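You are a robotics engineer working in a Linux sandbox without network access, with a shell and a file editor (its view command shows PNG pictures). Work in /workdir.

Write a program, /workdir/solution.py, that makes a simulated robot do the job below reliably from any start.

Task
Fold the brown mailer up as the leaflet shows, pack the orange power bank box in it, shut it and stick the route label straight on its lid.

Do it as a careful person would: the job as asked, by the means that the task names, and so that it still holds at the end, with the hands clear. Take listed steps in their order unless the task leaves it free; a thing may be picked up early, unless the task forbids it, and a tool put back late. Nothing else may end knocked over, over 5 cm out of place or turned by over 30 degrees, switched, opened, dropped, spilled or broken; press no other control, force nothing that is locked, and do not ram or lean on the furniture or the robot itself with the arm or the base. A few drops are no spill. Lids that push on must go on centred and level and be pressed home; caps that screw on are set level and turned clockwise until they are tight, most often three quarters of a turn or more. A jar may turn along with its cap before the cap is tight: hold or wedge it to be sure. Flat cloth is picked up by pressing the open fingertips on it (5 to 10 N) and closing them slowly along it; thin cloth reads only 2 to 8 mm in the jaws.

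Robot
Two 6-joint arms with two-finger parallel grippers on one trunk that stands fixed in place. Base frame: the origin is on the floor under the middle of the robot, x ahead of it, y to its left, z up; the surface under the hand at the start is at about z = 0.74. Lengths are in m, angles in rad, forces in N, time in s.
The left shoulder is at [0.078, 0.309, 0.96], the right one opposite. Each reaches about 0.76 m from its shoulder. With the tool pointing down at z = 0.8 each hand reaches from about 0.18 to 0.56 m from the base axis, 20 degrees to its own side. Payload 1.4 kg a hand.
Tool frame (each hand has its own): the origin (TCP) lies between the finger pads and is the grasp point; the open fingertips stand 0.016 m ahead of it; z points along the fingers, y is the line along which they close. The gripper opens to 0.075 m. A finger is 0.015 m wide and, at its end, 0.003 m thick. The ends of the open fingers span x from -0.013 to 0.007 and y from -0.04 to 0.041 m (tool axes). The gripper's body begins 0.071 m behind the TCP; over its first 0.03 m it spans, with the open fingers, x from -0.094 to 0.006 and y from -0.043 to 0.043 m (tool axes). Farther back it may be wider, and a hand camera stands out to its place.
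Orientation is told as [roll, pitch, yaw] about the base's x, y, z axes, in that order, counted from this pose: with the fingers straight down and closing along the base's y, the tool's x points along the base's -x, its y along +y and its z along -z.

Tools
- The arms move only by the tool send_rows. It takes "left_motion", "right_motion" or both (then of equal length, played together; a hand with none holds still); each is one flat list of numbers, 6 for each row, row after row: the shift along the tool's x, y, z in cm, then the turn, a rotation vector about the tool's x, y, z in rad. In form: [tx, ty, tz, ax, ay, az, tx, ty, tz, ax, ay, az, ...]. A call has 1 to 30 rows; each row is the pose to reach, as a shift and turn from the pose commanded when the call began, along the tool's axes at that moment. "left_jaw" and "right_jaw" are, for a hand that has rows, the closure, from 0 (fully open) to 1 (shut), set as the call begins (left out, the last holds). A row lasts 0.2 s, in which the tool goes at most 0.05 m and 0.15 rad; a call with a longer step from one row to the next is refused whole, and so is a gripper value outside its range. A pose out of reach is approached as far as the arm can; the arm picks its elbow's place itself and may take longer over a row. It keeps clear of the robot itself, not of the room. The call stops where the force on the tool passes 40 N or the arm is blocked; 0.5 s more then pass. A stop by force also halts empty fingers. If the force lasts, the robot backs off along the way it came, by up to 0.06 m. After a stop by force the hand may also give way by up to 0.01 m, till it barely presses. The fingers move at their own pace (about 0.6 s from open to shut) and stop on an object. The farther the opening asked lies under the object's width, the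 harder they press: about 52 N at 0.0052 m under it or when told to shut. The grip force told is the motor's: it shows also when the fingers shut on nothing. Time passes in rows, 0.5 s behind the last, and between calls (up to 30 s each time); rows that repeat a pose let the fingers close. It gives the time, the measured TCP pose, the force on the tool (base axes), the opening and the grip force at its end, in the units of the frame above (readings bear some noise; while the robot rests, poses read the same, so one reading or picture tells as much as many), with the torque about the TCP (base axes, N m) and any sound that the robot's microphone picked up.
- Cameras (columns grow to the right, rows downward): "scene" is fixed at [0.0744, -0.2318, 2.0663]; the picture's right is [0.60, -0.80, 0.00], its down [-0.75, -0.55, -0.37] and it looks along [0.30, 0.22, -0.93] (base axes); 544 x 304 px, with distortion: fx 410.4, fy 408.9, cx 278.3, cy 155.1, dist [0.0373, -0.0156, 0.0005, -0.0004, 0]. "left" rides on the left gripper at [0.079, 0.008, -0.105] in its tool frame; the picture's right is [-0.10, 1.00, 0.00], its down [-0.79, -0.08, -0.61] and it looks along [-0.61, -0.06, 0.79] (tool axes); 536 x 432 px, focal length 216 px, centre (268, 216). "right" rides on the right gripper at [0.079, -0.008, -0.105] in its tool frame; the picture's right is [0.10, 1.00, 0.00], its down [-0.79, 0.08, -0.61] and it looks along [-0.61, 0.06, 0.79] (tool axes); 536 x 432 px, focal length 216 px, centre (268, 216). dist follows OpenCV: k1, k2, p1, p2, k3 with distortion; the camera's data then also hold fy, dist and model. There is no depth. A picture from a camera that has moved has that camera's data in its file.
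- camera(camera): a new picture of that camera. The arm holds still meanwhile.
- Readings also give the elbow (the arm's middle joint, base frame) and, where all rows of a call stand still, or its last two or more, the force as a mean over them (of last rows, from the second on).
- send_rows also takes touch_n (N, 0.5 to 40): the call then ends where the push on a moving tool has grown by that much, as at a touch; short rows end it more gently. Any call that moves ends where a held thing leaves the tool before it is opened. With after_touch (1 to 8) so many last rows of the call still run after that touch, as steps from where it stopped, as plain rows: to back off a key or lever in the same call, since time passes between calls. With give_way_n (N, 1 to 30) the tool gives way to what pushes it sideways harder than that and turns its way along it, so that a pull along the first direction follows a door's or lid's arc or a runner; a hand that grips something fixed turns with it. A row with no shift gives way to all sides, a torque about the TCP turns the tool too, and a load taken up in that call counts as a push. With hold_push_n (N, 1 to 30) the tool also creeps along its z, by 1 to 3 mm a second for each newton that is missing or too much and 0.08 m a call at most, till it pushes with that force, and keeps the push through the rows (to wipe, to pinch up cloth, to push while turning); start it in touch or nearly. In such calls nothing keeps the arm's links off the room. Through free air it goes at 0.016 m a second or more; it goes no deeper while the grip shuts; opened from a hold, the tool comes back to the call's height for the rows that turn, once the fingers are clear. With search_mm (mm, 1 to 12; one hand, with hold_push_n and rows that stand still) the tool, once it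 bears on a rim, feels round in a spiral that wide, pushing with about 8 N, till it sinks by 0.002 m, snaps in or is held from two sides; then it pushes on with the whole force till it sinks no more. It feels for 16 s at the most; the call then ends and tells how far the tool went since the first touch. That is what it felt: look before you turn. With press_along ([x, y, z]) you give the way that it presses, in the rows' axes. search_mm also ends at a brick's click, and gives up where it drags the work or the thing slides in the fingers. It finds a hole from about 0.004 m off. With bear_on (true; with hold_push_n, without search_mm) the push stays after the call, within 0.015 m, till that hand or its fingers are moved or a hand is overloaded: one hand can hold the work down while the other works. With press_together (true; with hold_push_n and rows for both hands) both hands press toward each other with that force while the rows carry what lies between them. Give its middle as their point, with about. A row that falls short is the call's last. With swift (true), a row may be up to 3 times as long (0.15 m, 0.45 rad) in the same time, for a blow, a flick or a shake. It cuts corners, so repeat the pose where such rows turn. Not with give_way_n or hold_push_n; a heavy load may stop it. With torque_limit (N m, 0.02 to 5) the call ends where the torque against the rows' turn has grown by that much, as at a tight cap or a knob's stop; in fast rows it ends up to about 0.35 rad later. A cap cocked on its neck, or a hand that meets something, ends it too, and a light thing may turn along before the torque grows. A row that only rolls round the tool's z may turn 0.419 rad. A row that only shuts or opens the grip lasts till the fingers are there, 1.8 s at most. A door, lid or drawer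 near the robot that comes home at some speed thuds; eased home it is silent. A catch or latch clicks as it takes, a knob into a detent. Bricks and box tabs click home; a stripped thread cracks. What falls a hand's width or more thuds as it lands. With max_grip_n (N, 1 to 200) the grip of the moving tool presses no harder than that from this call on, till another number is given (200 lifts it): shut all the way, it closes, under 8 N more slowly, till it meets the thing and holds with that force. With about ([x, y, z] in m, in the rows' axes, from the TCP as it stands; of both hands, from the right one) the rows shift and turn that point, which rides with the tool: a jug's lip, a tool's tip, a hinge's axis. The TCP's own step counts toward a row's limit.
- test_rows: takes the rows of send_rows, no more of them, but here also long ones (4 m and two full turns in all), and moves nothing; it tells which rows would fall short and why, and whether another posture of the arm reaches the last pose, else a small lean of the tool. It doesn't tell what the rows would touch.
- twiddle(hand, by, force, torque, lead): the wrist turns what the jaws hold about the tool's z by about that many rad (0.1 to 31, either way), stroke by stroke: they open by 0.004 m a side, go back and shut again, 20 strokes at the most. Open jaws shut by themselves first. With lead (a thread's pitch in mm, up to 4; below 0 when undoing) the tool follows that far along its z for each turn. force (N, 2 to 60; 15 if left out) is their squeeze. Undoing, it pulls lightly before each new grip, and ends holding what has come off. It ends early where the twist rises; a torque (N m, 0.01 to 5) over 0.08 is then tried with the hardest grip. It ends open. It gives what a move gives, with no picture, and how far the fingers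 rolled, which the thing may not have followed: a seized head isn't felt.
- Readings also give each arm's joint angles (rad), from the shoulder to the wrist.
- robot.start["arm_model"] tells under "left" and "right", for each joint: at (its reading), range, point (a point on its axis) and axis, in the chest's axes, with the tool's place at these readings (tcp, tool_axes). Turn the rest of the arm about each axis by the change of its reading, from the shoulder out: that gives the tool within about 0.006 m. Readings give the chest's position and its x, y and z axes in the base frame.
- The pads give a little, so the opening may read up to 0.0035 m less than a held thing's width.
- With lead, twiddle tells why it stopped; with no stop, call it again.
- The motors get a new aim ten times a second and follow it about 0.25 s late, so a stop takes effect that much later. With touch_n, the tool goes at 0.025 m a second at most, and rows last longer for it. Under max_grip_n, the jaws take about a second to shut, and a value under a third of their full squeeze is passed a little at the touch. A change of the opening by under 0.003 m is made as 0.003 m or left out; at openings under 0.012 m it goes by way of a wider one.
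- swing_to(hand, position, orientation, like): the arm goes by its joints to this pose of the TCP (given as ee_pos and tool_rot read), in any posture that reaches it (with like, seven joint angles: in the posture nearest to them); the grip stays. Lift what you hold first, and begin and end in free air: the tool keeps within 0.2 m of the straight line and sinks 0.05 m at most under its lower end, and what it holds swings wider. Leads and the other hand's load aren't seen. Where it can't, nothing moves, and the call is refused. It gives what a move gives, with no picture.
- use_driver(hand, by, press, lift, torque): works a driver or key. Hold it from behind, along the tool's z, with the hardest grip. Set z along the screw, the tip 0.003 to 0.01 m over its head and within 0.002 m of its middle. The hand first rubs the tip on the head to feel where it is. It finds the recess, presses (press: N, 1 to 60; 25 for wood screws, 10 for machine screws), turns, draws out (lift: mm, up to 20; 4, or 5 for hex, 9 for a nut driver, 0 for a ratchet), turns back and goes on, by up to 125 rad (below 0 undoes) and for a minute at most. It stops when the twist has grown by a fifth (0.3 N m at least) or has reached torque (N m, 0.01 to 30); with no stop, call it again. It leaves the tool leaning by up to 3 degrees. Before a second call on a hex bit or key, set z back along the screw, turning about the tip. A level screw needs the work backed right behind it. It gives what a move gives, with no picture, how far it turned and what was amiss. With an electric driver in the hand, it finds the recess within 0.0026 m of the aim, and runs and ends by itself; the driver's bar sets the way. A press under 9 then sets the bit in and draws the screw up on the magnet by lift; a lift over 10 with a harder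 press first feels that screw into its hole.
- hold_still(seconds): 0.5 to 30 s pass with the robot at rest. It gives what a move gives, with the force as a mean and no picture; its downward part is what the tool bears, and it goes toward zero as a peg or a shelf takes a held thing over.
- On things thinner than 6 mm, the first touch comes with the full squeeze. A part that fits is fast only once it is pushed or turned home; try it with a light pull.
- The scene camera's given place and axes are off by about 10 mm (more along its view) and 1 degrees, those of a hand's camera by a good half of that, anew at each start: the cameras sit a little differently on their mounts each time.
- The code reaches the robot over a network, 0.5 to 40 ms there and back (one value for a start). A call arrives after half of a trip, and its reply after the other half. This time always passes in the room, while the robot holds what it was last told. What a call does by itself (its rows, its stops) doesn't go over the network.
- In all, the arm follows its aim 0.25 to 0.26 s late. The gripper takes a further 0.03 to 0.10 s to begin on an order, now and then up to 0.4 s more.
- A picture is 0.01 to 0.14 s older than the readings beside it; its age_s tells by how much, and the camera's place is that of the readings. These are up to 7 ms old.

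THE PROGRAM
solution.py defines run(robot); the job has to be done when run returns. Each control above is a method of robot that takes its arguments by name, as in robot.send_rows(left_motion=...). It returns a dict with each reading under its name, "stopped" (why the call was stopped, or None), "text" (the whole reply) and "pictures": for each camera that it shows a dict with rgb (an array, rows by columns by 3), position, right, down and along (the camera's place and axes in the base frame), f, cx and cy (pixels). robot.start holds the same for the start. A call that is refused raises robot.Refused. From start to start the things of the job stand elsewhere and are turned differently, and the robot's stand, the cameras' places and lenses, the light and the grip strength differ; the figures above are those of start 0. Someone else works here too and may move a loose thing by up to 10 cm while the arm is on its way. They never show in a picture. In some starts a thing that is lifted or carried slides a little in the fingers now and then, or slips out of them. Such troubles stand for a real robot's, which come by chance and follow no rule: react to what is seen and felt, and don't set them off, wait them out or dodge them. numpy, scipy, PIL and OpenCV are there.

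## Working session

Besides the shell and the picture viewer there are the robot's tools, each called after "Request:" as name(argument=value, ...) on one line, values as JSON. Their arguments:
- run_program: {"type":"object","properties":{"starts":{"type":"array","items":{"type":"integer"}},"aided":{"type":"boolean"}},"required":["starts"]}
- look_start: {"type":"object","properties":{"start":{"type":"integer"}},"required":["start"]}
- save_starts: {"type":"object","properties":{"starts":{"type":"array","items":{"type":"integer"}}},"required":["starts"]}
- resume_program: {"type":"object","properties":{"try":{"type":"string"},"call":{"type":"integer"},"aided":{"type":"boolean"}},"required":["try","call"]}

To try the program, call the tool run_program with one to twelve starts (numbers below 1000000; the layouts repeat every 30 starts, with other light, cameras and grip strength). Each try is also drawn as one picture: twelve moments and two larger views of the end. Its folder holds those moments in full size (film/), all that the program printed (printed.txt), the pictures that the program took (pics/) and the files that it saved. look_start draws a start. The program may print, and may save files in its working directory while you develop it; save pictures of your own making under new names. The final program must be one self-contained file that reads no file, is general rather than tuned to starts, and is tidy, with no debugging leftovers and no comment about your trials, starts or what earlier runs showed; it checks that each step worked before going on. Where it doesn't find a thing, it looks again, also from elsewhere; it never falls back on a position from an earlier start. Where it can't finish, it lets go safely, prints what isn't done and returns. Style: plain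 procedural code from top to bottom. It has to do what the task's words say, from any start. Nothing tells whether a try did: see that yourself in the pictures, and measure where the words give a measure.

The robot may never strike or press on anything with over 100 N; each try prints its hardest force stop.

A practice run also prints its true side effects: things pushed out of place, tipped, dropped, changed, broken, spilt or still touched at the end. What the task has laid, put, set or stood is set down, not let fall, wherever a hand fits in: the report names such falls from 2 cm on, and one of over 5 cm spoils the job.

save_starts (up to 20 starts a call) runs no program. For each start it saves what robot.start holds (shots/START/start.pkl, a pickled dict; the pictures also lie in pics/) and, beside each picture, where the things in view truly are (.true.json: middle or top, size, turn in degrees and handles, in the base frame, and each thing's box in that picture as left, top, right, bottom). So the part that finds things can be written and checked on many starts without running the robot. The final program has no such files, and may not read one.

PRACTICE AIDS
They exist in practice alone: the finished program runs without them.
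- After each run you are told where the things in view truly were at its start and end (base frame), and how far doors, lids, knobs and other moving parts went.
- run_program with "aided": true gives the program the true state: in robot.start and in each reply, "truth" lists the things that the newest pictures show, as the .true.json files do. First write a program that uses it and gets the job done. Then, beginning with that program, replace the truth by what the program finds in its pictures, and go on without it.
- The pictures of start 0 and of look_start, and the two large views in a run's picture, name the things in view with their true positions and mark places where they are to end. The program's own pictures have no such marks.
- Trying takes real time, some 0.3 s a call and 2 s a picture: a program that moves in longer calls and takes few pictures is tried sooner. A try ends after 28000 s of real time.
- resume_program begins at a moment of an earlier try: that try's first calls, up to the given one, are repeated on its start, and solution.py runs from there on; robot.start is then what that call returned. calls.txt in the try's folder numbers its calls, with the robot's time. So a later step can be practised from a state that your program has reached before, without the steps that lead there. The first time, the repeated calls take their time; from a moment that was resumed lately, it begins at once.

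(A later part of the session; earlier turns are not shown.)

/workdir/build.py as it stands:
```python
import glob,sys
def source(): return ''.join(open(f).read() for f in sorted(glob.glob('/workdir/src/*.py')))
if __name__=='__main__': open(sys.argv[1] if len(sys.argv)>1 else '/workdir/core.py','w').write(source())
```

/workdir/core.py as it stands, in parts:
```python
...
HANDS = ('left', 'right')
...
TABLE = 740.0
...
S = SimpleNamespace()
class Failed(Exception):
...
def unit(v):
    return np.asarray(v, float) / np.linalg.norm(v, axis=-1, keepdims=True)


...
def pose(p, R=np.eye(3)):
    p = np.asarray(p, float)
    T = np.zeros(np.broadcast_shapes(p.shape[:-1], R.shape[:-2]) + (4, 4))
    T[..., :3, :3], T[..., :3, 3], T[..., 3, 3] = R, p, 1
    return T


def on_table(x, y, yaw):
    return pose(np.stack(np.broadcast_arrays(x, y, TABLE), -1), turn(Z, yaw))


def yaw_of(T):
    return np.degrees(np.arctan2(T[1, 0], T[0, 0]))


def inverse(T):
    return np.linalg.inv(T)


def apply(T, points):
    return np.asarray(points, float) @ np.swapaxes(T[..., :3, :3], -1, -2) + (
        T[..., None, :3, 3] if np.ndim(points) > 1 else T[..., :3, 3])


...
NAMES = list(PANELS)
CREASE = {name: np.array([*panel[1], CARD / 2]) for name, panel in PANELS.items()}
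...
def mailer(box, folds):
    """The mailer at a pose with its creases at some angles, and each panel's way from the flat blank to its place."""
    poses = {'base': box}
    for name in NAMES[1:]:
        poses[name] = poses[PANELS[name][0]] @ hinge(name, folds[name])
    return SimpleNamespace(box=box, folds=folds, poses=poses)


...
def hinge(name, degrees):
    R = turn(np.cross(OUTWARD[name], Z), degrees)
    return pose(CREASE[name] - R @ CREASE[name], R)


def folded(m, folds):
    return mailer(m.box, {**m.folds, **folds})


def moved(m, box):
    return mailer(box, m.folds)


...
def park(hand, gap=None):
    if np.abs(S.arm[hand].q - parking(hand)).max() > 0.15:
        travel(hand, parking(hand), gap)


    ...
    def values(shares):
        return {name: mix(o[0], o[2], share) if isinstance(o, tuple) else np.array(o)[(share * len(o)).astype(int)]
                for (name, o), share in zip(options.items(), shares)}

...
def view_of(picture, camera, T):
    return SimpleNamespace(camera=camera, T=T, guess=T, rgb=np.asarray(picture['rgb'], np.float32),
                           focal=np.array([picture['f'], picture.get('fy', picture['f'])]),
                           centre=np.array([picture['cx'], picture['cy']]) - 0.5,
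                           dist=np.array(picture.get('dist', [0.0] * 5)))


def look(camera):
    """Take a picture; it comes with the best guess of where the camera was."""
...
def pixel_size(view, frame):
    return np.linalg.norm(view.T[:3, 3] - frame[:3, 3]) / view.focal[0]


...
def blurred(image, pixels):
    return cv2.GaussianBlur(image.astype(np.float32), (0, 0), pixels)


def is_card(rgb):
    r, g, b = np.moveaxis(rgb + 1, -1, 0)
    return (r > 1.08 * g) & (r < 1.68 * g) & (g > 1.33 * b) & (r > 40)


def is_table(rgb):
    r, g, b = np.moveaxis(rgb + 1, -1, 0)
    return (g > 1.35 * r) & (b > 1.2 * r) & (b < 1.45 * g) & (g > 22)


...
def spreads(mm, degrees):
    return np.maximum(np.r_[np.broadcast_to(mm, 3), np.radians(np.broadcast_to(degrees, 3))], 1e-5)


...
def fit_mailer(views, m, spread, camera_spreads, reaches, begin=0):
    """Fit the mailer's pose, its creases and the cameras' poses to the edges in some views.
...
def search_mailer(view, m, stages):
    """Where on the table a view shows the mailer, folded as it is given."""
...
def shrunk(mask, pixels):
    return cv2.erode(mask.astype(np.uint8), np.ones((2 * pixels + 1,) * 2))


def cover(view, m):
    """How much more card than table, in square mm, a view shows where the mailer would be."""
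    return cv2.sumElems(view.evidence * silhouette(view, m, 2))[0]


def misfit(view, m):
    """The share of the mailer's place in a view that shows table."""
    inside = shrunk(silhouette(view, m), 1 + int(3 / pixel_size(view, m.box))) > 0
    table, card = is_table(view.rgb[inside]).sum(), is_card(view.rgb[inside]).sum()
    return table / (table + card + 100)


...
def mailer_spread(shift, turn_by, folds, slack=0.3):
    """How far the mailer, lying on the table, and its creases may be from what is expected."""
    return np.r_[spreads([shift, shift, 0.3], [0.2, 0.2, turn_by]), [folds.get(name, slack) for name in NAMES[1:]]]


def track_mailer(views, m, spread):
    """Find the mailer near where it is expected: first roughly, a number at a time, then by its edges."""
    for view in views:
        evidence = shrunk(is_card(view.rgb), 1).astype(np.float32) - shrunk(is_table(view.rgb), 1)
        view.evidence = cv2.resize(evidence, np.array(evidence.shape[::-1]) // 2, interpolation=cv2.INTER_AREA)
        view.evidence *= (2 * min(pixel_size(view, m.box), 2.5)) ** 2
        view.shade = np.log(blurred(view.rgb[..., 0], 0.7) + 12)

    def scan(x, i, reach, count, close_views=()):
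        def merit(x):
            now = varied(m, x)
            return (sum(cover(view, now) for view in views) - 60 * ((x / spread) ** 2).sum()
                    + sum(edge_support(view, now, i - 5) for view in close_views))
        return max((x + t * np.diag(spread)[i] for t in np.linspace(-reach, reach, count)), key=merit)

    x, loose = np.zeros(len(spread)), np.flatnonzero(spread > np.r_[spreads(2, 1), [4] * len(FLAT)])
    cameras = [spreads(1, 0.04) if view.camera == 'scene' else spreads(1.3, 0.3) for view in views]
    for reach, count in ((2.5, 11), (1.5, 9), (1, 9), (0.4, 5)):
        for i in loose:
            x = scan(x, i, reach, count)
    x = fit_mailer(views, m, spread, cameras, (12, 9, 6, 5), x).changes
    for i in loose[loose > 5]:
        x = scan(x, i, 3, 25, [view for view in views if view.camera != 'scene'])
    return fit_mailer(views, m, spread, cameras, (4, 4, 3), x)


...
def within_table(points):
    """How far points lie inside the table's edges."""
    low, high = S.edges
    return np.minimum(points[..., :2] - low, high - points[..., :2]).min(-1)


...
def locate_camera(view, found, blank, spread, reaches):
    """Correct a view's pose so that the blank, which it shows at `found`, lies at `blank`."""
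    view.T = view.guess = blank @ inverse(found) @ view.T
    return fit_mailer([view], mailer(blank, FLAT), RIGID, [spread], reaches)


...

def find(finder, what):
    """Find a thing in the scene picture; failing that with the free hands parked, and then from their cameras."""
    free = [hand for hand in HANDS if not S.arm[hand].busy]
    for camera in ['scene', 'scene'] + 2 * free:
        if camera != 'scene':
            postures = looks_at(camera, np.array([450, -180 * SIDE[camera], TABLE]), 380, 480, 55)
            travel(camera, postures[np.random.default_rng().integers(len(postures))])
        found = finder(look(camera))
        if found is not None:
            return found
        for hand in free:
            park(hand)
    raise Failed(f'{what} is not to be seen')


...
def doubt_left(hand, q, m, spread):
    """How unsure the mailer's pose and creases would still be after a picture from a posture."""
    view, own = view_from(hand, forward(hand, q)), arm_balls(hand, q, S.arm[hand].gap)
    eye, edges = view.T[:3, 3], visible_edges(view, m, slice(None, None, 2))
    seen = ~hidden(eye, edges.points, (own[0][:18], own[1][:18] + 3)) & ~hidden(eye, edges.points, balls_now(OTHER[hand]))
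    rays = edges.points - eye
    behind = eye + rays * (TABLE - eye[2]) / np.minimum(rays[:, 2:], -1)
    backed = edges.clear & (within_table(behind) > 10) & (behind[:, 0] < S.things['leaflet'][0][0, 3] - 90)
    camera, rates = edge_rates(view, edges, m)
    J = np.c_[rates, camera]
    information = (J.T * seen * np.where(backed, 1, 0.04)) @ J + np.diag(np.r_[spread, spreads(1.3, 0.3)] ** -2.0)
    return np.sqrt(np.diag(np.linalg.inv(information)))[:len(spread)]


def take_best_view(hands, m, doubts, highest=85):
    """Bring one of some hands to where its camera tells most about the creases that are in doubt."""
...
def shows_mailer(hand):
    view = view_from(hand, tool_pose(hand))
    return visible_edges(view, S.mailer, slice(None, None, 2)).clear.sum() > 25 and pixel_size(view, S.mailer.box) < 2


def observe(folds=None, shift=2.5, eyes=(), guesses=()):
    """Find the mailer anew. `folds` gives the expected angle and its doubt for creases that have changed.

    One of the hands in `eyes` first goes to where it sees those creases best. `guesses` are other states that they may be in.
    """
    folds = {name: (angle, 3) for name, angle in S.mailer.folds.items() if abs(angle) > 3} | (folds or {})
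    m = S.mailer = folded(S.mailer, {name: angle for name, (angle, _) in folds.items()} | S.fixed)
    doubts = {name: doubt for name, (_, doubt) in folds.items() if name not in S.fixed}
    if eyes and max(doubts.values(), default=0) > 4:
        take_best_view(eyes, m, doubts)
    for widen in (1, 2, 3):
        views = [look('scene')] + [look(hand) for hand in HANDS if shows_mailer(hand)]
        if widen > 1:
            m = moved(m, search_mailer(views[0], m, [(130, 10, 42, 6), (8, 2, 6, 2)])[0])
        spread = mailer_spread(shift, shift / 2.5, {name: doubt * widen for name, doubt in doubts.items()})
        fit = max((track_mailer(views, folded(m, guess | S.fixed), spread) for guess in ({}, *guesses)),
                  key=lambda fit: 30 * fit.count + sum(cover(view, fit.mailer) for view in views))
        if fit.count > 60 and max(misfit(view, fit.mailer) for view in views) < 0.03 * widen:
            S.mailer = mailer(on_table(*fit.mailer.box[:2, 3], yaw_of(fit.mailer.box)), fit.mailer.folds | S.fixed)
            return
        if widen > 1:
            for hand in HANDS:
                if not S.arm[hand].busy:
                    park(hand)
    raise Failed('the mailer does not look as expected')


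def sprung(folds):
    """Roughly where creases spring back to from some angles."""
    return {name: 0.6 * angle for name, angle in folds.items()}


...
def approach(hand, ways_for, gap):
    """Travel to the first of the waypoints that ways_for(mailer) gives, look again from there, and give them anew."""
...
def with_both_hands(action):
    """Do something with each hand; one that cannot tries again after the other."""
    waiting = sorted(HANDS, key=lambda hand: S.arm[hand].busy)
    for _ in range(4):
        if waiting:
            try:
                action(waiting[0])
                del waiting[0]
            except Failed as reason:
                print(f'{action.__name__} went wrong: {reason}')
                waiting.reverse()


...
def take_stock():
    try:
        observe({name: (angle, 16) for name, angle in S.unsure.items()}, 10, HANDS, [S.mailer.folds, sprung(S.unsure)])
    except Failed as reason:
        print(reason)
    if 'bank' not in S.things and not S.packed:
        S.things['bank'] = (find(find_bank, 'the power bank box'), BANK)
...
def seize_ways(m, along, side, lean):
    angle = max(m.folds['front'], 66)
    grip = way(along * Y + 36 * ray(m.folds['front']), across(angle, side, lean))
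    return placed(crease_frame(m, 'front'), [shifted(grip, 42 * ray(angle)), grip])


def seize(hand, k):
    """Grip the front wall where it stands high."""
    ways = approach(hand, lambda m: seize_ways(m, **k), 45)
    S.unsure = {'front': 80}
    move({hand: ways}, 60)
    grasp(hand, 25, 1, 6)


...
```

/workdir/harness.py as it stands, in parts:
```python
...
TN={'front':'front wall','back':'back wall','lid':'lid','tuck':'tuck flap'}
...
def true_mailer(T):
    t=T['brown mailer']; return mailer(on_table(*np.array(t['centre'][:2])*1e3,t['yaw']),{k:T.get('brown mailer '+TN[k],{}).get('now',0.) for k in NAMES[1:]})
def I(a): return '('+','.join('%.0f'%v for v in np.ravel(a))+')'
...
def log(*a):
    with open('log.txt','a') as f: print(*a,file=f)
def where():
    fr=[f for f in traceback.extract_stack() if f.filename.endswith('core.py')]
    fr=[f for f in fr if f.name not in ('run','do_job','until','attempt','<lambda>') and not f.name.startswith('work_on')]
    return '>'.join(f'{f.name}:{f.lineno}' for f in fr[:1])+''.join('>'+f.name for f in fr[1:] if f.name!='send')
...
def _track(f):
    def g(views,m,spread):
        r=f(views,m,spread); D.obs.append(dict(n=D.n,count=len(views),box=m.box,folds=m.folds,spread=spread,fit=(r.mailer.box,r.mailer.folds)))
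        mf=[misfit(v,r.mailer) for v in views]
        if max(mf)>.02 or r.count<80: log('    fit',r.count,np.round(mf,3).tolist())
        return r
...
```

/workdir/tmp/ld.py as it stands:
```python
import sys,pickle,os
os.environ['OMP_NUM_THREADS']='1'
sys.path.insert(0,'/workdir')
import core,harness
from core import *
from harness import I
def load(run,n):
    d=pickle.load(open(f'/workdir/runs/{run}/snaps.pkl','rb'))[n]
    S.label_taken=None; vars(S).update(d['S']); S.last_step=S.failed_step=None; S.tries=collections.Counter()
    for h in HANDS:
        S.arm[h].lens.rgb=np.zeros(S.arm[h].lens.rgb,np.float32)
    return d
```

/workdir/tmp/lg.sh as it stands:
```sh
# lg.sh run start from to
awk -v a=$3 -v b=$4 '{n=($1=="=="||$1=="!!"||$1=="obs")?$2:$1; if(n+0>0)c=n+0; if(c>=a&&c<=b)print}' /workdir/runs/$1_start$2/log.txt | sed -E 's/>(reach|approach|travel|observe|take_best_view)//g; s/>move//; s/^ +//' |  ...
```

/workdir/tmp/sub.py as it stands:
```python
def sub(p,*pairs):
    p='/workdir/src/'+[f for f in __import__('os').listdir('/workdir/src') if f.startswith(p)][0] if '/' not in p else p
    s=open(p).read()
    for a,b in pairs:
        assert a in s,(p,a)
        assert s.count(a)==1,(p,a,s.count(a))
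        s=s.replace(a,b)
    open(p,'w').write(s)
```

```bash
cd /workdir; for d in runs/096_* runs/097_* runs/098_*; do echo "$d: $(grep '^!!' $d/log.txt | grep -v 'The label lies' | head -7 | sed 's/went wrong//; s/the force on the tool passed its limit at//; s/(the readings.*//; s/stopped in row/row/; s/^!! //' | cut -c1-75 | tr '\n' '|')"; done; cat src/b_arm.py | sed -n 1,184p
```

```text
runs/096_start21: 
runs/096_start5: 
runs/097_start21: 201 raise_back : there is no room for the hand|519 fold_wing : the arm fell short of a pose|619 Done.|
runs/097_start38: 181 raise_back : the right hand cannot reach [362. 145. 830.]|379 roll_side : there is no room for the hand|545 roll_side : row 2 (right hand): the arm was blocked; the commanded pose|670 roll_side : row 2 (right hand): the arm was blocked; the commanded pose|734 roll_side : row 2 (right hand): the arm was blocked; the commanded pose|801 roll_side : row 2 (right hand): the arm was blocked; the commanded pose|832 roll_side : row 4 (right hand):  42 N |
runs/097_start39: 122 carry_by_front : row 4 (left hand):  40 N |231 fold_back : row 1 (left hand):  43 N |265 fold_back : row 1 (left hand):  42 N |501 pack_bank : row 4 (left hand): the held thing left the tool; the comman|549 fold_wing : the arm fell short of a pose|720 Done.|
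runs/097_start45: 108 pinch_front : row 3 (left hand):  40 N |111 back_off : row 5 (left hand):  40 N |116 back_off : row 5 (left hand):  40 N |155 pinch_front : row 8 (left hand):  45 N |158 back_off : row 5 (left hand):  40 N |300 raise_back : row 16 (right hand):  40 N |775 Done.|
runs/097_start5: 731 Done.|
runs/097_start50: 669 Done.|
runs/098_start60: 564 Done.|
runs/098_start63: 112 pinch_front : row 2 (left hand):  40 N |205 raise_back : row 16 (right hand):  40 N |696 lay_label : the arm fell short of a pose|702 back_off : the arm fell short of a pose|705 back_off : the arm fell short of a pose|708 back_off : the arm fell short of a pose|714 rub_label : there is no room for the hand|
runs/098_start68: 83 park_bank : the power bank box is not where it was|197 raise_back : row 16 (right hand): the arm was blocked; the commanded po|219 carry_by_front : the left hand got no proper grip|241 raise_back : there is no room for the hand|248 raise_back : there is no room for the hand|253 raise_back : there is no room for the hand|258 raise_back : there is no room for the hand|
runs/098_start71: 547 shut_lid : the lid has not stayed shut|563 shut_lid : the mailer does not look as expected|585 shut_lid : the mailer does not look as expected|607 shut_lid : the mailer does not look as expected|629 shut_lid : the mailer does not look as expected|651 shut_lid : the mailer does not look as expected|673 shut_lid : the mailer does not look as expected|
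runs/098_start74: 201 fold_back : row 1 (left hand):  44 N |596 Done.|
runs/098_start83: 111 pinch_front : row 4 (left hand):  40 N |142 carry_by_front : the arm fell short of a pose|172 carry_by_front : row 4 (left hand):  40 N |275 fold_back : row 21 (right hand): the arm was blocked (hand on something|303 fold_back : row 1 (left hand):  41 N |506 roll_side : row 5 (right hand):  40 N |724 Done.|
# ---------------------------------------------------------------- the arms

SIDE = {'left': -1, 'right': 1}
FOOT = {hand: pose([60, -300 * SIDE[hand], 960]) for hand in HANDS}
JOINTS = [0, 1, 3, 4, 5, 6]
LOW = np.array([-2.58, -1.53, 0.04, -1.53, 0.04, -2.05])
HIGH = np.array([3.01, 2.05, 2.85, 1.53, 3.10, 2.05])
LINKS = np.array([(20, 0, 0), (0, 0, 264), (-60, 0, 245), (0, 0, 74), (0, 0, 0), (44, 0, 166.3)])
STIFFNESS = np.array([80, 80, 80, 10, 10, 10]) * 1e3       # of the motors, N mm / rad
SAG = np.array([0, 1.3, 1.3, 10, 8, 10]) * 1e-6            # of the gears behind them, rad / (N mm)
BACKLASH = np.array([2, 1.5, 0.7, 1.3, 2.8, 1.7]) * 1e-3
FRICTION = np.array([6, 11, 12, 18, 16, 13]) * 1e-3        # how far a moving joint trails its aim
LOAD_FRICTION = np.array([0, 2, 1.2, 4.5, 3, 0]) * 1e-6    # and how much more under load, rad / (N mm)
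DROOP = np.array([0, 0.5, 0.7, 0, 0, 0]) * 1e-6            # how far it rests below its aim, rad / (N mm)
DOWN = np.diag([-1.0, 1.0, -1.0])
TIP = np.array([0, 0, 16.0])
OPEN = 75.0


def chain(hand, q):
    """The tool's pose, the joints' axes and a point on each, for one posture or many."""
    s, foot = SIDE[hand], S.arm[hand].foot
    q = np.asarray(q, float) - [0, 0, 0, 0, np.pi / 2, 0]
    R, p = foot[:3, :3], np.broadcast_to(foot[:3, 3], q.shape[:-1] + (3,))
    axes, points = [], []
    for j, axis in enumerate((s * Z, Y, Y, Y, s * X, s * Z)):
        R = R @ spin(axis, q[..., j])
        axes.append(R @ axis)
        points.append(p)
        p = p + R @ LINKS[j]
    return pose(p, R), np.stack(axes, -2), np.stack(points, -2)


def forward(hand, q):
    return chain(hand, q)[0]


def posture(hand, T):
    """Joint angles for tool poses; NaN where the arm is too short."""
    s, T = SIDE[hand], inverse(S.arm[hand].foot) @ T
    wrist = T[..., :3, 3] - T[..., :3, :3] @ LINKS[5]
    yaw = np.arctan2(wrist[..., 1], wrist[..., 0])
    R = spin(Z, -yaw) @ T[..., :3, :3]
    pitch = np.arctan2(R[..., 0, 2], R[..., 2, 2]) % (2 * np.pi)
    out = np.hypot(wrist[..., 0], wrist[..., 1]) - LINKS[0, 0] - LINKS[3, 2] * np.sin(pitch)
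    up = wrist[..., 2] - LINKS[3, 2] * np.cos(pitch)
    upper, fore = np.linalg.norm(LINKS[1:3], axis=1)
    with np.errstate(invalid='ignore'):
        bend = np.arccos((out ** 2 + up ** 2 - upper ** 2 - fore ** 2) / (2 * upper * fore))
    shoulder = np.arctan2(out, up) - np.arctan2(fore * np.sin(bend), upper + fore * np.cos(bend))
    elbow = bend + np.arctan2(-LINKS[2, 0], LINKS[2, 2])
    return np.stack([s * yaw, shoulder, elbow, pitch - shoulder - elbow,
                     np.pi / 2 - s * np.arcsin(np.clip(R[..., 1, 2], -1, 1)),
                     s * np.arctan2(R[..., 1, 0], R[..., 1, 1])], -1)


def told_pose(hand, q):
    """The pose that the robot reports, or must be told, for motor angles."""
    return FOOT[hand] @ inverse(S.arm[hand].foot) @ forward(hand, q)


def motor_angles(hand, told):
    return posture(hand, S.arm[hand].foot @ inverse(FOOT[hand]) @ told)


def joint_margin(q):
    """How far postures keep from the joints' ends, in rad; below 0 if out of reach."""
    return np.nan_to_num(np.minimum(q - LOW, HIGH - q), nan=-1).min(-1)


def load_torques(axes, points, place, force):
    return (axes * np.cross(place[..., None, :] - points, np.asarray(force, float)[..., None, :])).sum(-1)


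def weight_torques(hand, q):
    T, axes, points = chain(hand, q)
    total = 0
    for weight, last_joint, place in ((11.8, 1, (points[..., 1, :] + points[..., 2, :]) / 2),
                                      (9.8, 2, (points[..., 2, :] + points[..., 3, :]) / 2),
                                      (4.9, 4, points[..., 4, :]), (7.8, 5, apply(T, [-35, 0, -100]))):
        total = total + load_torques(axes, points, place, -weight * Z) * (np.arange(6) <= last_joint)
    return total


def misreading(hand, q):
    """True joint angles less the motors' readings."""
    return S.arm[hand].zero + S.arm[hand].sag * weight_torques(hand, q)


def trailing(hand, q, heading):
    """How far joints that turn one way or the other stay behind what they are told."""
    load = weight_torques(hand, q)
    return np.sign(heading) * (S.arm[hand].friction + LOAD_FRICTION * np.abs(load)) - DROOP * load


def tool_pose(hand):
    """Where the tool truly is."""
    arm = S.arm[hand]
    lag = arm.aim + arm.lead - arm.read
    strain = np.sign(lag) * BACKLASH + SAG * STIFFNESS * (lag - np.clip(lag, *trailing(hand, arm.read, [[-1], [1]])))
    return forward(hand, arm.read + misreading(hand, arm.read) - strain)


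# ---------------------------------------------------------------- keeping clear

FINGER_BALLS = np.array([(0, 2, 11, 5.5), (-2, 3, -4, 8), (-14, 3, -6, 7), (-3, 5, -24, 11), (-26, 5, -24, 11),
                         (-4, 10, -45, 13), (-30, 10, -45, 13), (-56, 10, -48, 12), (-85, 10, -57, 12)], float)
PALM_BALLS = np.array([(x, y, -80, 19) for x in (-12, -46, -80) for y in (-25, 0, 25)] + [
    (-44, 0, -112, 34), (-44, 0, -145, 34), (-44, 0, -172, 38), (79, 0, -105, 18), (45, 0, -118, 13),
    (15, 0, -115, 13)], float)

NO_LOAD = np.zeros((0, 4))

TRUNK = [(pose([0, 0, 600]), np.array([168, 480, 262])), (pose([-50, 0, 1000]), np.array([110, 130, 400])),
         (pose([60, 300, 900]), np.array([66, 66, 110])), (pose([60, -300, 900]), np.array([66, 66, 110]))]


def arm_balls(hand, q, gap):
    """Centres and radii of balls that cover fingers, palm, camera and arm. The two fingertips come first."""
    T, axes, points = chain(hand, q)
    fingers = [(x, s * (y + gap / 2), z, r) for x, y, z, r in FINGER_BALLS for s in (1, -1)]
    balls = np.vstack([fingers, PALM_BALLS, S.arm[hand].load])
    elbow, wrist = points[..., 2:3, :], points[..., 3:4, :]
    forearm = elbow + (wrist - elbow) * np.linspace(0, 1, 6)[:, None]
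    motor = points[..., 4:5, :] + SIDE[hand] * axes[..., 4:5, :] * np.array([[-70], [39]])
    return np.concatenate([apply(T, balls[:, :3]), motor, forearm], -2), np.r_[balls[:, 3], 43, 29, [54] * 5, 46]


def balls_now(hand):
    return arm_balls(hand, S.arm[hand].q, S.arm[hand].gap)


def gap_to_blocks(balls, blocks):
    """For each posture, the least distance from the balls to any of the blocks."""
    centres, radii = balls
    if not blocks:
        return np.full(centres.shape[:-2], 1e3)
    poses, halves = (np.array(part) for part in zip(*blocks))
    axes = poses[:, :3, :3].transpose(1, 2, 0).reshape(3, -1)
    origins = np.einsum('bi,bij->jb', poses[:, :3, 3], poses[:, :3, :3])
    beyond = np.abs((centres @ axes).reshape(*centres.shape[:-1], 3, -1) - origins) - halves.T
    distance = np.sqrt((np.maximum(beyond, 0) ** 2).sum(-2)) + np.minimum(beyond.max(-2), 0)
    return (distance.min(-1) - radii).min(-1)


def gap_to_balls(balls, others):
    a, b = balls[0], np.swapaxes(others[0], -1, -2)
    distance = np.sqrt(np.abs((a * a).sum(-1)[..., None] + (b * b).sum(-2)[..., None, :] - 2 * a @ b))
    return (distance - balls[1][:, None] - others[1]).min((-1, -2))


def gap_to_table(balls):
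    return (balls[0][..., 2] - balls[1]).min(-1) - TABLE


def gap_to_trunk(balls):
    return gap_to_blocks(balls, TRUNK)


def stance(hand, q, aims, gap):
    """An arm's balls twice: where it is, and where the robot reckons it to be from what it was told."""
    centres, radii = arm_balls(hand, aims, gap)
    return arm_balls(hand, q, gap), (apply(FOOT[hand] @ inverse(S.arm[hand].foot), centres), radii)


def as_one(stances):
    """Many stances of an arm merged into one that covers them all."""
    return [(centres.reshape(-1, 3), np.resize(radii, centres.size // 3)) for centres, radii in stances]


def stance_now(hand):
    arm = S.arm[hand]
    return as_one(stance(hand, arm.q, np.array([arm.read, arm.aim + arm.lead]), arm.gap))


def gap_between(own, other):
    """How much nearer two arms may come before they touch, or before the robot refuses."""
    return np.minimum(gap_to_balls(own[0], other[0]) - 7, gap_to_balls(own[1], other[1]) - 12)


def gap_to_body(own):
    return np.minimum(gap_to_trunk(own[0]) - 4, gap_to_trunk(own[1]) - 15)

grep: runs/096_start21/log.txt: No such file or directory
grep: runs/096_start5/log.txt: No such file or directory
```

```bash
cd /workdir; bash tmp/lg.sh 098 68 184 241 170 | grep -v 'look tilt' | sed 's/fold_walls:[0-9]*>//'; echo; bash tmp/lg.sh 098 63 191 208 170 | grep -v 'look tilt'| sed 's/fold_walls:[0-9]*>//'
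```

```text
obs 184 sl err(-0,1,0) 
== 184 raise_back at (392,199,1) t=327 cpu=48
plan -1 along=-28 side=-1 lean=26
plan 8 side=1 lean_out=-35 lean=-30
185 raise_back l(-29,304,53)e(-0,7,-4)g0/40 
186 raise_back>seize r(-34,-55,80)e(-6,6,1)g45/0 
obs 189 slr err(1,-0,0) 
190 raise_back>seize r(-33,-53,38)e(-6,3,1)g45/0 
191 raise_back>seize>grasp>set_jaws r(-30,-56,37)e(-2,1,-0)g3/53 box(2,3,1)
192 raise_back>seize>grasp>wait 
193 raise_back r(-29,-79,18)e(-0,-0,0)g3/27 fr=47 box(1,-7,-0) tilt20
194 raise_back l(-36,96,39)e(-5,0,-1)g0/40 fr=50 ou-=2 box(1,-4,-0) tilt24
195 raise_back r(-31,-63,34)e(3,-2,0)g3/27 fr=85 box(5,1,-1) tilt23
196 raise_back>set_jaws r(-36,-67,28)e(-3,-6,-6)g75/0 fr=82 tilt23
197 raise_back r(-26,-25,16)e(11,21,11)g75/0 L3:20 ba=37 li=3 box(2,8,2) stopped in row 16 (right hand): the arm was blocked; the commanded pose is now th
!! 197 raise_back went wrong: stopped in row 16 (right hand): the arm was blocked; the commanded pose is now the measured one
198 with_both_hands>back_off l(-35,93,24)e(1,1,-2)g0/40 li=5
199 with_both_hands>back_off>set_jaws l(-36,92,24)e(1,1,-2)g0/40 
200 with_both_hands>back_off l(-53,131,46)e(4,2,-2)g0/40 ba=30
201 with_both_hands>back_off r(-34,-32,6)e(-2,1,1)g75/0 
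202 with_both_hands>back_off>set_jaws r(-34,-32,6)e(-2,1,1)g75/0 
203 with_both_hands>back_off r(-54,-33,52)e(-2,-4,-4)g75/0 ba=18 li=2 box(-2,-4,0) tilt10
204 take_stock r(-64,31,191)e(-3,2,4)g75/0 ou-=-0 box(-11,4,-6) tilt11
205 take_stock>command_anew tilt11
fit 280 [0.0, 0.029, 0.003]
fit 278 [0.0, 0.027, 0.002]
fit 280 [0.0, 0.03, 0.003]
obs 208 slr err(-0,6,-0) fr82/65 ba18/41 li2/-9
209 with_both_hands>park l(-219,279,236)e(3,3,2)g0/40 ba=14 li=0 box(2,5,-2) tilt14
210 with_both_hands>park>command_anew tilt14
211 with_both_hands>park r(-116,-719,235)e(0,0,1)g75/0 tilt14
== 211 carry_by_front (410,60,0) at (389,204,-4) t=388 cpu=54
212 carry_by_front>seize l(-29,-83,72)e(-1,1,-0)g45/0 tilt14
fit 132 [0.096, 0.192]
obs 216 slsl err(-1,7,0) fr82/67 ba14/8 li0/-13?
217 carry_by_front>seize l(-30,-81,35)e(-4,-0,1)g45/0 box(3,19,-4) tilt2
218 carry_by_front>seize>grasp>set_jaws l(-29,-83,33)e(-2,-0,-2)g0/2 box(1,2,-0) tilt14
219 carry_by_front>seize>grasp>wait tilt14
!! 219 carry_by_front went wrong: the left hand got no proper grip
220 with_both_hands>back_off l(-29,-83,33)e(-2,-0,-2)g0/1 tilt14
221 with_both_hands>back_off>set_jaws l(-29,-83,33)e(-2,-0,-2)g0/1 tilt14
222 with_both_hands>back_off l(-45,-99,83)e(2,-0,0)g0/2 tilt14
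223 with_both_hands>back_off r(-70,-746,235)e(-1,1,1)g75/0 tilt14
224 with_both_hands>back_off>set_jaws r(-70,-746,235)e(-2,1,1)g75/0 tilt14
225 take_stock l(-67,-97,172)e(-0,-2,1)g0/1 tilt14
obs 227 sl err(-0,7,0) fr83/77 ba14/5 li0/-10?
228 with_both_hands>park l(-247,234,230)e(-6,-3,-4)g0/1 tilt14
== 228 carry_by_front (370,20,-20) at (398,231,-10) t=411 cpu=71
229 carry_by_front>seize l(-29,-61,77)e(-1,2,-0)g45/0 tilt14
obs 231 sl err(-0,5,-0) ba14/-1
232 carry_by_front>seize l(-30,-52,38)e(-2,-1,1)g45/0 tilt14
233 carry_by_front>seize>grasp>set_jaws l(-29,-52,36)e(-1,-0,-1)g2/51 fr=69 tilt13
234 carry_by_front>seize>grasp>wait tilt12
235 carry_by_front>carry l(-28,-50,37)e(-1,-2,-1)g2/27 fr=76 box(7,-209,-10) tilt14
236 carry_by_front>let_go l(-29,-49,38)e(-1,-1,1)g2/27 tilt14
237 carry_by_front>let_go>set_jaws l(-29,-49,39)e(-1,-2,2)g45/0 tilt14
238 carry_by_front>let_go l(-27,-49,87)e(0,-2,-1)g45/0 tilt14
239 carry_by_front l(-5,4,60)e(-2,-1,-1)g45/0 tilt14
obs 241 sl err(0,3,0) fr76/82 ba14/-1
== 241 raise_back at (370,19,-20) t=447 cpu=82
plan -13 along=-28 side=-1 lean=13
!! 241 raise_back went wrong: there is no room for the hand

obs 191 sl err(0,1,0) 
== 191 raise_back at (415,72,-1) t=317 cpu=30
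plan 25 along=-28 side=-1 lean=9
plan 23 side=1 lean_out=-30 lean=-10
192 raise_back l(-30,300,55)e(0,3,-1)g0/44 
193 raise_back>seize r(-34,-57,77)e(-7,4,-2)g45/0 
194 raise_back>seize>command_anew 
obs 197 slr err(-0,0,0) 
198 raise_back>seize r(-30,-58,37)e(-2,-2,-0)g45/0 
199 raise_back>seize>grasp>set_jaws r(-28,-55,34)e(-0,-1,-3)g3/25 
200 raise_back>seize>grasp>wait 
201 raise_back r(-29,-77,17)e(-1,-1,-1)g3/25 fr=48 box(0,-6,0) tilt21
202 raise_back l(-28,106,40)e(2,8,0)g0/44 tu=-2 ou-=2 box(1,-4,0) tilt22
203 raise_back r(-31,-61,31)e(-2,-7,-2)g3/25 fr=86 box(0,-3,0) tilt23
204 raise_back>set_jaws r(-31,-51,28)e(-4,-6,-5)g75/0 fr=83 box(-2,-8,0) tilt22
205 raise_back r(-20,-20,11)e(8,10,6)g75/0 L1:13 ba=33 li=2 box(-0,7,1) stopped in row 16 (right hand): the force on the tool passed its limit at 40 N (th
!! 205 raise_back went wrong: stopped in row 16 (right hand): the force on the tool passed its limit at 40 N (the readings are from after the stop); the commanded pose is
206 with_both_hands>back_off l(-30,102,30)e(-0,-1,-0)g0/45 
207 with_both_hands>back_off>set_jaws l(-30,102,30)e(-0,-1,-0)g0/45 
208 with_both_hands>back_off l(-32,148,48)e(4,2,-3)g0/45 ba=26 li=6 tu=1
```

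```bash
cd /workdir; cp -r src tmp/src_1030; cp core.py tmp/core_old.py; grep -n 'track_mailer\|def within_table' -A3 src/f_*.py src/e_*.py | head -60; sed -n '/^def mailer/,$p' src/a_geometry.py; sed -n '/^def wake_up/,/^def /p' src/f_calibrate.py
```

```text
src/e_room.py:29:def within_table(points):
src/e_room.py-30-    """How far points lie inside the table's edges."""
src/e_room.py-31-    low, high = S.edges
src/e_room.py-32-    return np.minimum(points[..., :2] - low, high - points[..., :2]).min(-1)
def mailer(box, folds):
    """The mailer at a pose with its creases at some angles, and each panel's way from the flat blank to its place."""
    poses = {'base': box}
    for name in NAMES[1:]:
        poses[name] = poses[PANELS[name][0]] @ hinge(name, folds[name])
    return SimpleNamespace(box=box, folds=folds, poses=poses)


@functools.lru_cache(2000)
def hinge(name, degrees):
    R = turn(np.cross(OUTWARD[name], Z), degrees)
    return pose(CREASE[name] - R @ CREASE[name], R)


def folded(m, folds):
    return mailer(m.box, {**m.folds, **folds})


def moved(m, box):
    return mailer(box, m.folds)


def crease_frame(m, name):
    """At a panel's crease: x along the panel when flat, y along the crease, z the way it folds."""
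    return m.poses[PANELS[name][0]] @ CREASE_FRAME[name]


def blocks_of(m, *kinds):
    """Thin blocks, each a pose and half sizes, for all panels or those of some kinds."""
    return [(m.poses[name] @ MIDDLE[name], HALF[name]) for name in NAMES if not kinds or name.rstrip('+-') in kinds]


def corners_of(m):
    return np.vstack([apply(m.poses[name], OUTLINE[name]) for name in NAMES])


def wake_up(robot):
    S.robot, S.arm, S.things, S.fixed, S.clicks, S.failures = robot, {}, {}, {}, 0, 0
    S.tries = collections.Counter()
    S.scene = lens_pose(robot.start['pictures']['scene'])
    S.mailer = mailer(pose([0, 0, -1e4]), FLAT)
    for hand in HANDS:
        S.arm[hand] = SimpleNamespace(foot=FOOT[hand], zero=np.zeros(6), sag=SAG, friction=FRICTION, load=NO_LOAD,
                                      busy=False, lost=False, mishaps=np.zeros((0, 6)))
    take_readings(robot.start)
    for hand in HANDS:
        arm, picture = S.arm[hand], robot.start['pictures'][hand]
        arm.mount = arm.given_mount = inverse(told_pose(hand, arm.read)) @ lens_pose(picture)
        arm.lens = view_of(picture, hand, arm.mount)
        restart_from_readings(hand)
        arm.lost = True


def view_from(hand, T):
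```

```bash
cd /workdir; for d in runs/097_* runs/098_*; do echo "$d: $(grep -c ' obs ' $d/log.txt) obs; retried: $(grep -E ' obs [0-9]+ s[lr]*s' $d/log.txt | head -9 | awk '{printf "%s %s; ", $2, $3}') low count: $(grep ' fit ' $d/log.txt | awk '$2<100{printf "%s ", $2}')"; done; grep -h ' obs ' runs/097_*/log.txt runs/098_start{60,74,83}/log.txt | grep -oE '[a-z]+[-+]?-?[0-9]+/-?[0-9]+( |$)' | python -c "
import sys,re,collections
c=collections.defaultdict(list)
for l in sys.stdin:
    m=re.match(r'([a-z]+[+]?)(-?-?\d+)/(-?\d+)',l); k,a,b=m.groups()
    if k in('fe','be','ou','to','in','wi'): a=a[1:]; k+='-'
    d=abs(int(a)-int(b))
    if d>10: c[k].append((int(a),int(b)))
for k,v in c.items(): print(k,len(v),v[:14])
"
```

```text
runs/097_start21: 51 obs; retried:  low count: 
runs/097_start38: 68 obs; retried: 465 slrslr; 521 slrslr;  low count: 
runs/097_start39: 57 obs; retried:  low count: 
runs/097_start45: 67 obs; retried: 176 slsl; 325 slrslrs;  low count: 33 64 
runs/097_start5: 62 obs; retried:  low count: 
runs/097_start50: 56 obs; retried:  low count: 
runs/098_start60: 45 obs; retried:  low count: 
runs/098_start63: 58 obs; retried: 227 slrslr; 257 slrslrs; 281 slrslrs; 308 slrslr; 316 slrslr; 343 slrslr; 586 slsls;  low count: 89 
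runs/098_start68: 43 obs; retried: 216 slsl;  low count: 
runs/098_start71: 66 obs; retried: 547 slrslrs; 563 slrslrsl; 574 slsls; 585 slrslrsl; 596 slsls; 607 slrslrsl; 618 slsls; 629 slrslrsl; 640 slsls;  low count: 
runs/098_start74: 49 obs; retried:  low count: 
runs/098_start83: 64 obs; retried:  low count: 
fe+ 37 [(61, 76), (61, 76), (61, 76), (61, 76), (61, 76), (26, 76), (26, 76), (25, 76), (25, 76), (25, 76), (25, 76), (25, 76), (25, 76), (25, 76)]
ou+ 5 [(0, 38), (0, 41), (0, 51), (0, -15), (0, -12)]
to+ 12 [(35, 19), (35, 8), (36, 17), (37, 14), (37, 13), (37, 26), (37, 24), (27, 16), (27, 12), (37, 13), (37, 24), (37, 24)]
in+ 11 [(-1, 11), (0, 26), (0, 28), (0, 25), (0, 22), (0, 46), (0, 44), (-2, 28), (0, 22), (0, 12), (0, 12)]
fr 1 [(83, 70)]
ba 2 [(16, 52), (35, 46)]
li 1 [(-2, -20)]
be+ 1 [(1, -15)]
be- 5 [(1, -28), (1, -29), (1, -29), (1, -29), (1, -29)]
tu 6 [(65, 51), (65, 52), (64, 48), (64, 48), (63, 46), (63, 46)]
```

```bash
cd /workdir; PYTHONPATH=tmp python - <<'E'
from sub import sub
sub('a_',('''def crease_frame(m, name):''','''def rocked(m, degrees):
    """With its back wall bent a little, the blank may tip over onto its lid, which raises the base."""
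    return moved(m, m.box @ hinge('back', -degrees))


def levelled(m):
    return moved(m, on_table(*apply(m.box, CREASE['back'])[:2], yaw_of(m.box)) @ pose(-CREASE['back'] * Y))


def crease_frame(m, name):'''))
sub('d_',('''def cover(view, m):''','''def table_behind(eye, rays):
    """Whether rays from an eye end on the table, short of the leaflet."""
    ends = eye + unit(rays) * (TABLE - eye[2]) / np.minimum(unit(rays)[..., 2:], -1e-3)
    return (within_table(ends) > 10) & (ends[..., 0] < S.things['leaflet'][0][0, 3] - 90)


def evidence_in(view, m):
    """At half size, how much each pixel speaks for the mailer. The card's colour says little off the table."""
    size = np.array(view.rgb.shape[1::-1]) // 2
    card, table = (cv2.resize(shrunk(test(view.rgb), 1).astype(np.float32), size, interpolation=cv2.INTER_AREA)
                   for test in (is_card, is_table))
    pixels = 2 * np.stack(np.meshgrid(*map(np.arange, size)), -1) + 0.5
    rays = np.dstack([(pixels - view.centre) / view.focal, np.ones(card.shape)]) @ view.T[:3, :3].T
    worth = np.where(table_behind(view.T[:3, 3], rays), 1, 0.35)
    return ((worth * card - table) * (2 * min(pixel_size(view, m.box), 2.5)) ** 2).astype(np.float32)


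def cover(view, m):'''),
('''        evidence = shrunk(is_card(view.rgb), 1).astype(np.float32) - shrunk(is_table(view.rgb), 1)
        view.evidence = cv2.resize(evidence, np.array(evidence.shape[::-1]) // 2, interpolation=cv2.INTER_AREA)
        view.evidence *= (2 * min(pixel_size(view, m.box), 2.5)) ** 2
        view.shade = np.log(blurred(view.rgb[..., 0], 0.7) + 12)
''','''        view.T = view.guess
        view.evidence, view.shade = evidence_in(view, m), np.log(blurred(view.rgb[..., 0], 0.7) + 12)
'''),
('''    return fit_mailer(views, m, spread, cameras, (4, 4, 3), x)
''','''    fit = fit_mailer(views, m, spread, cameras, (4, 4, 3), x)
    fit.score = 30 * fit.count + sum(cover(view, fit.mailer) for view in views)
    fit.misfit = max(misfit(view, fit.mailer) for view in views)
    return fit
'''))
sub('g_',('''    rays = edges.points - eye
    behind = eye + rays * (TABLE - eye[2]) / np.minimum(rays[:, 2:], -1)
    backed = edges.clear & (within_table(behind) > 10) & (behind[:, 0] < S.things['leaflet'][0][0, 3] - 90)
''','''    backed = edges.clear & table_behind(eye, edges.points - eye)
'''),
('''def observe(folds=None''','''def best_fit(views, m, shift, doubts, guesses):
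    spread = mailer_spread(shift, shift / 2.5, doubts)
    fits = [track_mailer(views, folded(m, guess | S.fixed), spread) for guess in ({}, *guesses)]
    if 4 < m.folds['back'] < 33:
        spread = np.maximum(spread, np.r_[spreads([0, 0, 4], [3, 3, 0]), mailer_spread(0, 0, {'back': 4})[6:]])
        fits.append(track_mailer(views, rocked(m, S.rock if S.rock > 3 else m.folds['back']), spread))
    return max(fits, key=lambda fit: fit.score)


def observe(folds=None'''),
('''    if eyes and max(doubts.values(), default=0) > 4:
        take_best_view(eyes, m, doubts)
    for widen in (1, 2, 3):
        views = [look('scene')] + [look(hand) for hand in HANDS if shows_mailer(hand)]
        if widen > 1:
            m = moved(m, search_mailer(views[0], m, [(130, 10, 42, 6), (8, 2, 6, 2)])[0])
        spread = mailer_spread(shift, shift / 2.5, {name: doubt * widen for name, doubt in doubts.items()})
        fit = max((track_mailer(views, folded(m, guess | S.fixed), spread) for guess in ({}, *guesses)),
                  key=lambda fit: 30 * fit.count + sum(cover(view, fit.mailer) for view in views))
        if fit.count > 60 and max(misfit(view, fit.mailer) for view in views) < 0.03 * widen:
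            S.mailer = mailer(on_table(*fit.mailer.box[:2, 3], yaw_of(fit.mailer.box)), fit.mailer.folds | S.fixed)
            return
        if widen > 1:
            for hand in HANDS:
                if not S.arm[hand].busy:
                    park(hand)
    raise''','''    for widen in (1, 2, 3):
        if eyes and widen == 3:
            park_free_hands()
        if eyes and widen != 2 and max(doubts.values(), default=0) > 4:
            take_best_view(eyes, m, doubts)
        views = [look('scene')] + [look(hand) for hand in HANDS if shows_mailer(hand)]
        if widen > 1:
            m = moved(m, search_mailer(views[0], m, [(130, 10, 42, 6), (8, 2, 6, 2)])[0])
            doubts |= {name: max(doubts.get(name, 0), 7) for name in ('lid', 'tuck') if name not in S.fixed}
        fit = best_fit(views, m, shift, {name: doubt * widen for name, doubt in doubts.items()}, guesses)
        if fit.count > 60 and fit.misfit < 0.03 * widen:
            S.mailer, S.rock = folded(levelled(fit.mailer), S.fixed), -np.degrees(fit.mailer.box[2, 1])
            return
    raise'''),
('''def find(finder, what):''','''def park_free_hands():
    for hand in HANDS:
        if not S.arm[hand].busy:
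            park(hand)


def find(finder, what):'''),
('''        for hand in free:
            park(hand)
    raise''','''        park_free_hands()
    raise'''),
('''    try:
        observe({name: (angle, 16) for name, angle in S.unsure.items()}, 10, HANDS, [S.mailer.folds, sprung(S.unsure)])
''','''    folds = {name: (S.mailer.folds[name], 6) for name in ('front', 'back', 'lid', 'tuck')}
    try:
        observe(folds | {name: (angle, 16) for name, angle in S.unsure.items()}, 10, HANDS, [S.mailer.folds, sprung(S.unsure)])
'''))
sub('f_',('''    S.tries = collections.Counter()''','''    S.tries, S.rock = collections.Counter(), 0'''))
sub('h_',('''approach(hand, lambda m: seize_ways(m, **k), 45)''','''approach(hand, lambda m: seize_ways(rocked(m, S.rock), **k), 45)'''))
E
sed -i 's/S.label_taken=None; vars(S)/S.label_taken=None; S.rock=0; vars(S)/' harness.py tmp/ld.py; sed -i 's/mf=\[misfit(v,r.mailer) for v in views\]/mf=[misfit(v,r.mailer) for v in views]/' harness.py; python build.py
cat > tmp/reg.py <<'E'
"""reg.py old|new run... : replay the recorded tracker inputs"""
import sys,importlib,pickle,os,collections
os.environ['OMP_NUM_THREADS']='1'
sys.path[:0]=['/workdir','/workdir/tmp']
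import numpy as np,cv2
C=importlib.import_module('core_old' if sys.argv[1]=='old' else 'core')
import harness
out=[]
for run in sys.argv[2:]:
    sn=pickle.load(open(f'/workdir/runs/{run}/snaps.pkl','rb')); d=pickle.load(open(f'/workdir/runs/{run}/pics.pkl','rb')); P={p['n']:p for p in d['pics']}
    G=collections.defaultdict(list)
    for o in d['obs']: G[o['n']].append(o)
    for n,os_ in G.items():
        if not [k for k in sn if k<=n]: continue
        vars(C.S).update(sn[max(k for k in sn if k<=n)]['S'])
        ps=[P[k] for k in range(n-os_[0]['count']+1,n+1)]
        if not (os_[0]['spread'][6:]>4).any(): continue
        vs=[C.view_of(dict(p['picture'],rgb=cv2.imdecode(p['picture']['rgb'],1)),p['camera'],p['T']) for p in ps]
        def one(o):
            f=C.track_mailer(vs,C.mailer(o['box'],o['folds']),o['spread']); return 30*f.count+sum(C.cover(v,f.mailer) for v in vs),f
        f=max(map(one,os_),key=lambda x:x[0])[1]; t=harness.true_mailer(ps[-1]['truth'])
        for k,s in zip(C.NAMES[1:],os_[0]['spread'][6:]):
            if s>4 and 'brown mailer '+harness.TN[k] in ps[-1]['fresh']|ps[0]['fresh']: out.append((run,n,k,t.folds[k],f.mailer.folds[k]))
pickle.dump(out,open(f'/workdir/tmp/reg_{sys.argv[1]}.pkl','wb'))
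E
R=$(cd runs; ls -d 097_* 098_*); cd tmp; (time python reg.py old $R) 2>&1 | grep real & (time python reg.py new $R) 2>&1 | tail -5; wait
python - <<'E'
import pickle,numpy as np
a,b=(pickle.load(open(f'reg_{x}.pkl','rb')) for x in('old','new'))
ea,eb=(np.abs([r[3]-r[4] for r in x]) for x in(a,b)); print(len(a),[(np.median(e).round(2),np.minimum(e,20).mean().round(2),(e>5).sum(),(e>10).sum()) for e in(ea,eb)])
for r,s in zip(a,b):
    if abs(r[4]-s[4])>7: print(r[0],r[1],r[2],'%.0f old %.0f new %.0f'%(r[3],r[4],s[4]))
E
```

```text
real	2m33.775s

real	2m44.142s
user	2m41.439s
sys	0m0.339s
635 [(np.float64(1.4), np.float64(5.44), np.int64(186), np.int64(149)), (np.float64(1.33), np.float64(5.27), np.int64(180), np.int64(146))]
097_start38 521 outer+ -0 old 52 new 42
097_start45 311 back 16 old 53 new 43
097_start45 311 lid 2 old 2 new -14
097_start5 576 tuck 65 old 52 new 65
097_start50 609 tuck 63 old 41 new 53
098_start63 294 lid 1 old 20 new -1
098_start63 642 tuck 59 old 29 new 58
098_start71 544 lid 91 old 17 new 93
098_start71 544 tuck 88 old 28 new 84
098_start71 585 lid 91 old 17 new 47
098_start71 673 lid 91 old 9 new 46
098_start71 717 lid 91 old 18 new 8
```

```bash
cd /workdir/tmp; cat > t_rock.py <<'E'
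from ld import *
for run,n,back in (('098_start68',208,15),('098_start68',213+1,14),('098_start68',227,14),('098_start68',231,14),('098_start63',216,15),('098_start63',224,14),('097_start45',311,15),('098_start60',0,10)):
    sn=pickle.load(open(f'/workdir/runs/{run}/snaps.pkl','rb'))
    d=pickle.load(open(f'/workdir/runs/{run}/pics.pkl','rb')); P={p['n']:p for p in d['pics']}
    if not n: n=[o['n'] for o in d['obs'] if o['folds']['front']>70][1]
    load(run,max(k for k in sn if k<=n))
    o=[o for o in d['obs'] if o['n']==n][0]; ps=[P[k] for k in range(n-o['count']+1,n+1)]
    vs=[view_of(dict(p['picture'],rgb=cv2.imdecode(p['picture']['rgb'],1)),p['camera'],p['T']) for p in ps]
    t=harness.true_mailer(ps[-1]['truth']); tilt=ps[-1]['truth']['brown mailer']['tilt']
    m=mailer(o['box'],o['folds']|{'back':back,'lid':0,'front':72})
    f=best_fit(vs,m,10,{'front':16,'back':16,'lid':16,'tuck':6},[]); L=levelled(f.mailer); e=inverse(t.box)@L.box
    print(run,n,'tilt %.0f rock %.0f'%(tilt,-np.degrees(f.mailer.box[2,1])),I([*e[:2,3],yaw_of(e)]),{k:(round(t.folds[k]),round(L.folds[k])) for k in('front','back','lid','tuck')},f.count,round(f.misfit,3))
E
python t_rock.py
```

```text
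098_start68 208 tilt 11 rock -9 (-1,-1,-0) {'front': (82, 81), 'back': (18, 22), 'lid': (2, -1), 'tuck': (0, -1)} 485 0.0
098_start68 214 tilt 14 rock 14 (-0,-2,0) {'front': (82, 83), 'back': (14, 12), 'lid': (0, 2), 'tuck': (0, -1)} 455 0.0
098_start68 227 tilt 14 rock 0 (2,7,0) {'front': (83, 96), 'back': (14, -12), 'lid': (0, 14), 'tuck': (0, -2)} 407 0.0
098_start68 231 tilt 14 rock 0 (1,5,-0) {'front': (83, 97), 'back': (14, -8), 'lid': (0, 10), 'tuck': (0, -3)} 332 0.0
098_start63 216 tilt 10 rock -0 (0,3,0) {'front': (83, 73), 'back': (16, 36), 'lid': (2, -5), 'tuck': (1, -2)} 251 0.014
098_start63 224 tilt 12 rock 0 (1,-2,0) {'front': (83, 97), 'back': (12, 1), 'lid': (0, -1), 'tuck': (1, 1)} 524 0.0
097_start45 311 tilt 10 rock -0 (-1,7,-1) {'front': (83, 65), 'back': (16, 42), 'lid': (2, -13), 'tuck': (1, -2)} 250 0.003
098_start60 170 tilt 0 rock -0 (2,0,1) {'front': (83, 82), 'back': (0, 0), 'lid': (0, 0), 'tuck': (0, 0)} 524 0.001
```

```bash
cd /workdir/tmp; sed -i 's/^for run,n,back in .*/old=core.track_mailer\ndef tm(*a):\n    f=old(*a); print("   ",round(f.score),f.count,"rock %.0f z %.1f"%(-np.degrees(f.mailer.box[2,1]),apply(f.mailer.box,CREASE["back"])[2]-TABLE),{k:round(f.mailer.folds[k]) for k in("front","back","lid")}); return f\ncore.track_mailer=tm\nfor run,n,back in (("098_start68",214,14),("098_start68",227,14),("098_start68",231,14),("098_start68",241,14),("098_start63",224,14),("097_start45",319,15),("098_start60",0,10)):/' t_rock.py; grep ' obs 3[012][0-9]' ../runs/097_start45/log.txt; python t_rock.py
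```

```text
  obs 311 slr err(1,3,-1) fr83/70 ba16/52
  obs 325 slrslrs err(-4,8,-0) fr82/87? ba11/29?
    70330 314 rock 0 z 1.5 {'front': 72, 'back': -13, 'lid': 15}
    72671 455 rock 14 z 3.5 {'front': 83, 'back': 12, 'lid': 2}
098_start68 214 tilt 14 rock 14 (-0,-2,0) {'front': (82, 83), 'back': (14, 12), 'lid': (0, 2), 'tuck': (0, -1)} 455 0.0
    106150 407 rock 0 z 1.5 {'front': 96, 'back': -12, 'lid': 14}
    105209 501 rock 14 z 4.8 {'front': 79, 'back': 12, 'lid': 3}
098_start68 227 tilt 14 rock 0 (2,7,0) {'front': (83, 96), 'back': (14, -12), 'lid': (0, 14), 'tuck': (0, -2)} 407 0.0
    91433 332 rock 0 z 1.5 {'front': 97, 'back': -8, 'lid': 10}
    89422 437 rock 13 z 2.6 {'front': 80, 'back': 13, 'lid': 1}
098_start68 231 tilt 14 rock 0 (1,5,-0) {'front': (83, 97), 'back': (14, -8), 'lid': (0, 10), 'tuck': (0, -3)} 332 0.0
    101464 366 rock 0 z 1.6 {'front': 82, 'back': -2, 'lid': 3}
    98511 464 rock 14 z 2.3 {'front': 76, 'back': 13, 'lid': 1}
098_start68 241 tilt 14 rock 0 (0,3,0) {'front': (76, 82), 'back': (14, -2), 'lid': (0, 3), 'tuck': (0, -2)} 366 0.0
    204661 524 rock 0 z 1.5 {'front': 97, 'back': 1, 'lid': -1}
    200437 544 rock 11 z 3.4 {'front': 86, 'back': 11, 'lid': 0}
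098_start63 224 tilt 12 rock 0 (1,-2,0) {'front': (83, 97), 'back': (12, 1), 'lid': (0, -1), 'tuck': (1, 1)} 524 0.0
    133783 455 rock 0 z 1.6 {'front': 97, 'back': 1, 'lid': -1}
    130519 454 rock 11 z 3.6 {'front': 87, 'back': 11, 'lid': 0}
097_start45 319 tilt 11 rock 0 (0,-3,0) {'front': (82, 97), 'back': (11, 1), 'lid': (0, -1), 'tuck': (1, 1)} 455 0.0
    149615 524 rock -0 z 1.5 {'front': 82, 'back': 0, 'lid': 0}
    145753 524 rock 1 z 1.9 {'front': 81, 'back': 1, 'lid': 0}
098_start60 170 tilt 0 rock -0 (2,0,1) {'front': (83, 82), 'back': (0, 0), 'lid': (0, 0), 'tuck': (0, 0)} 524 0.001
```

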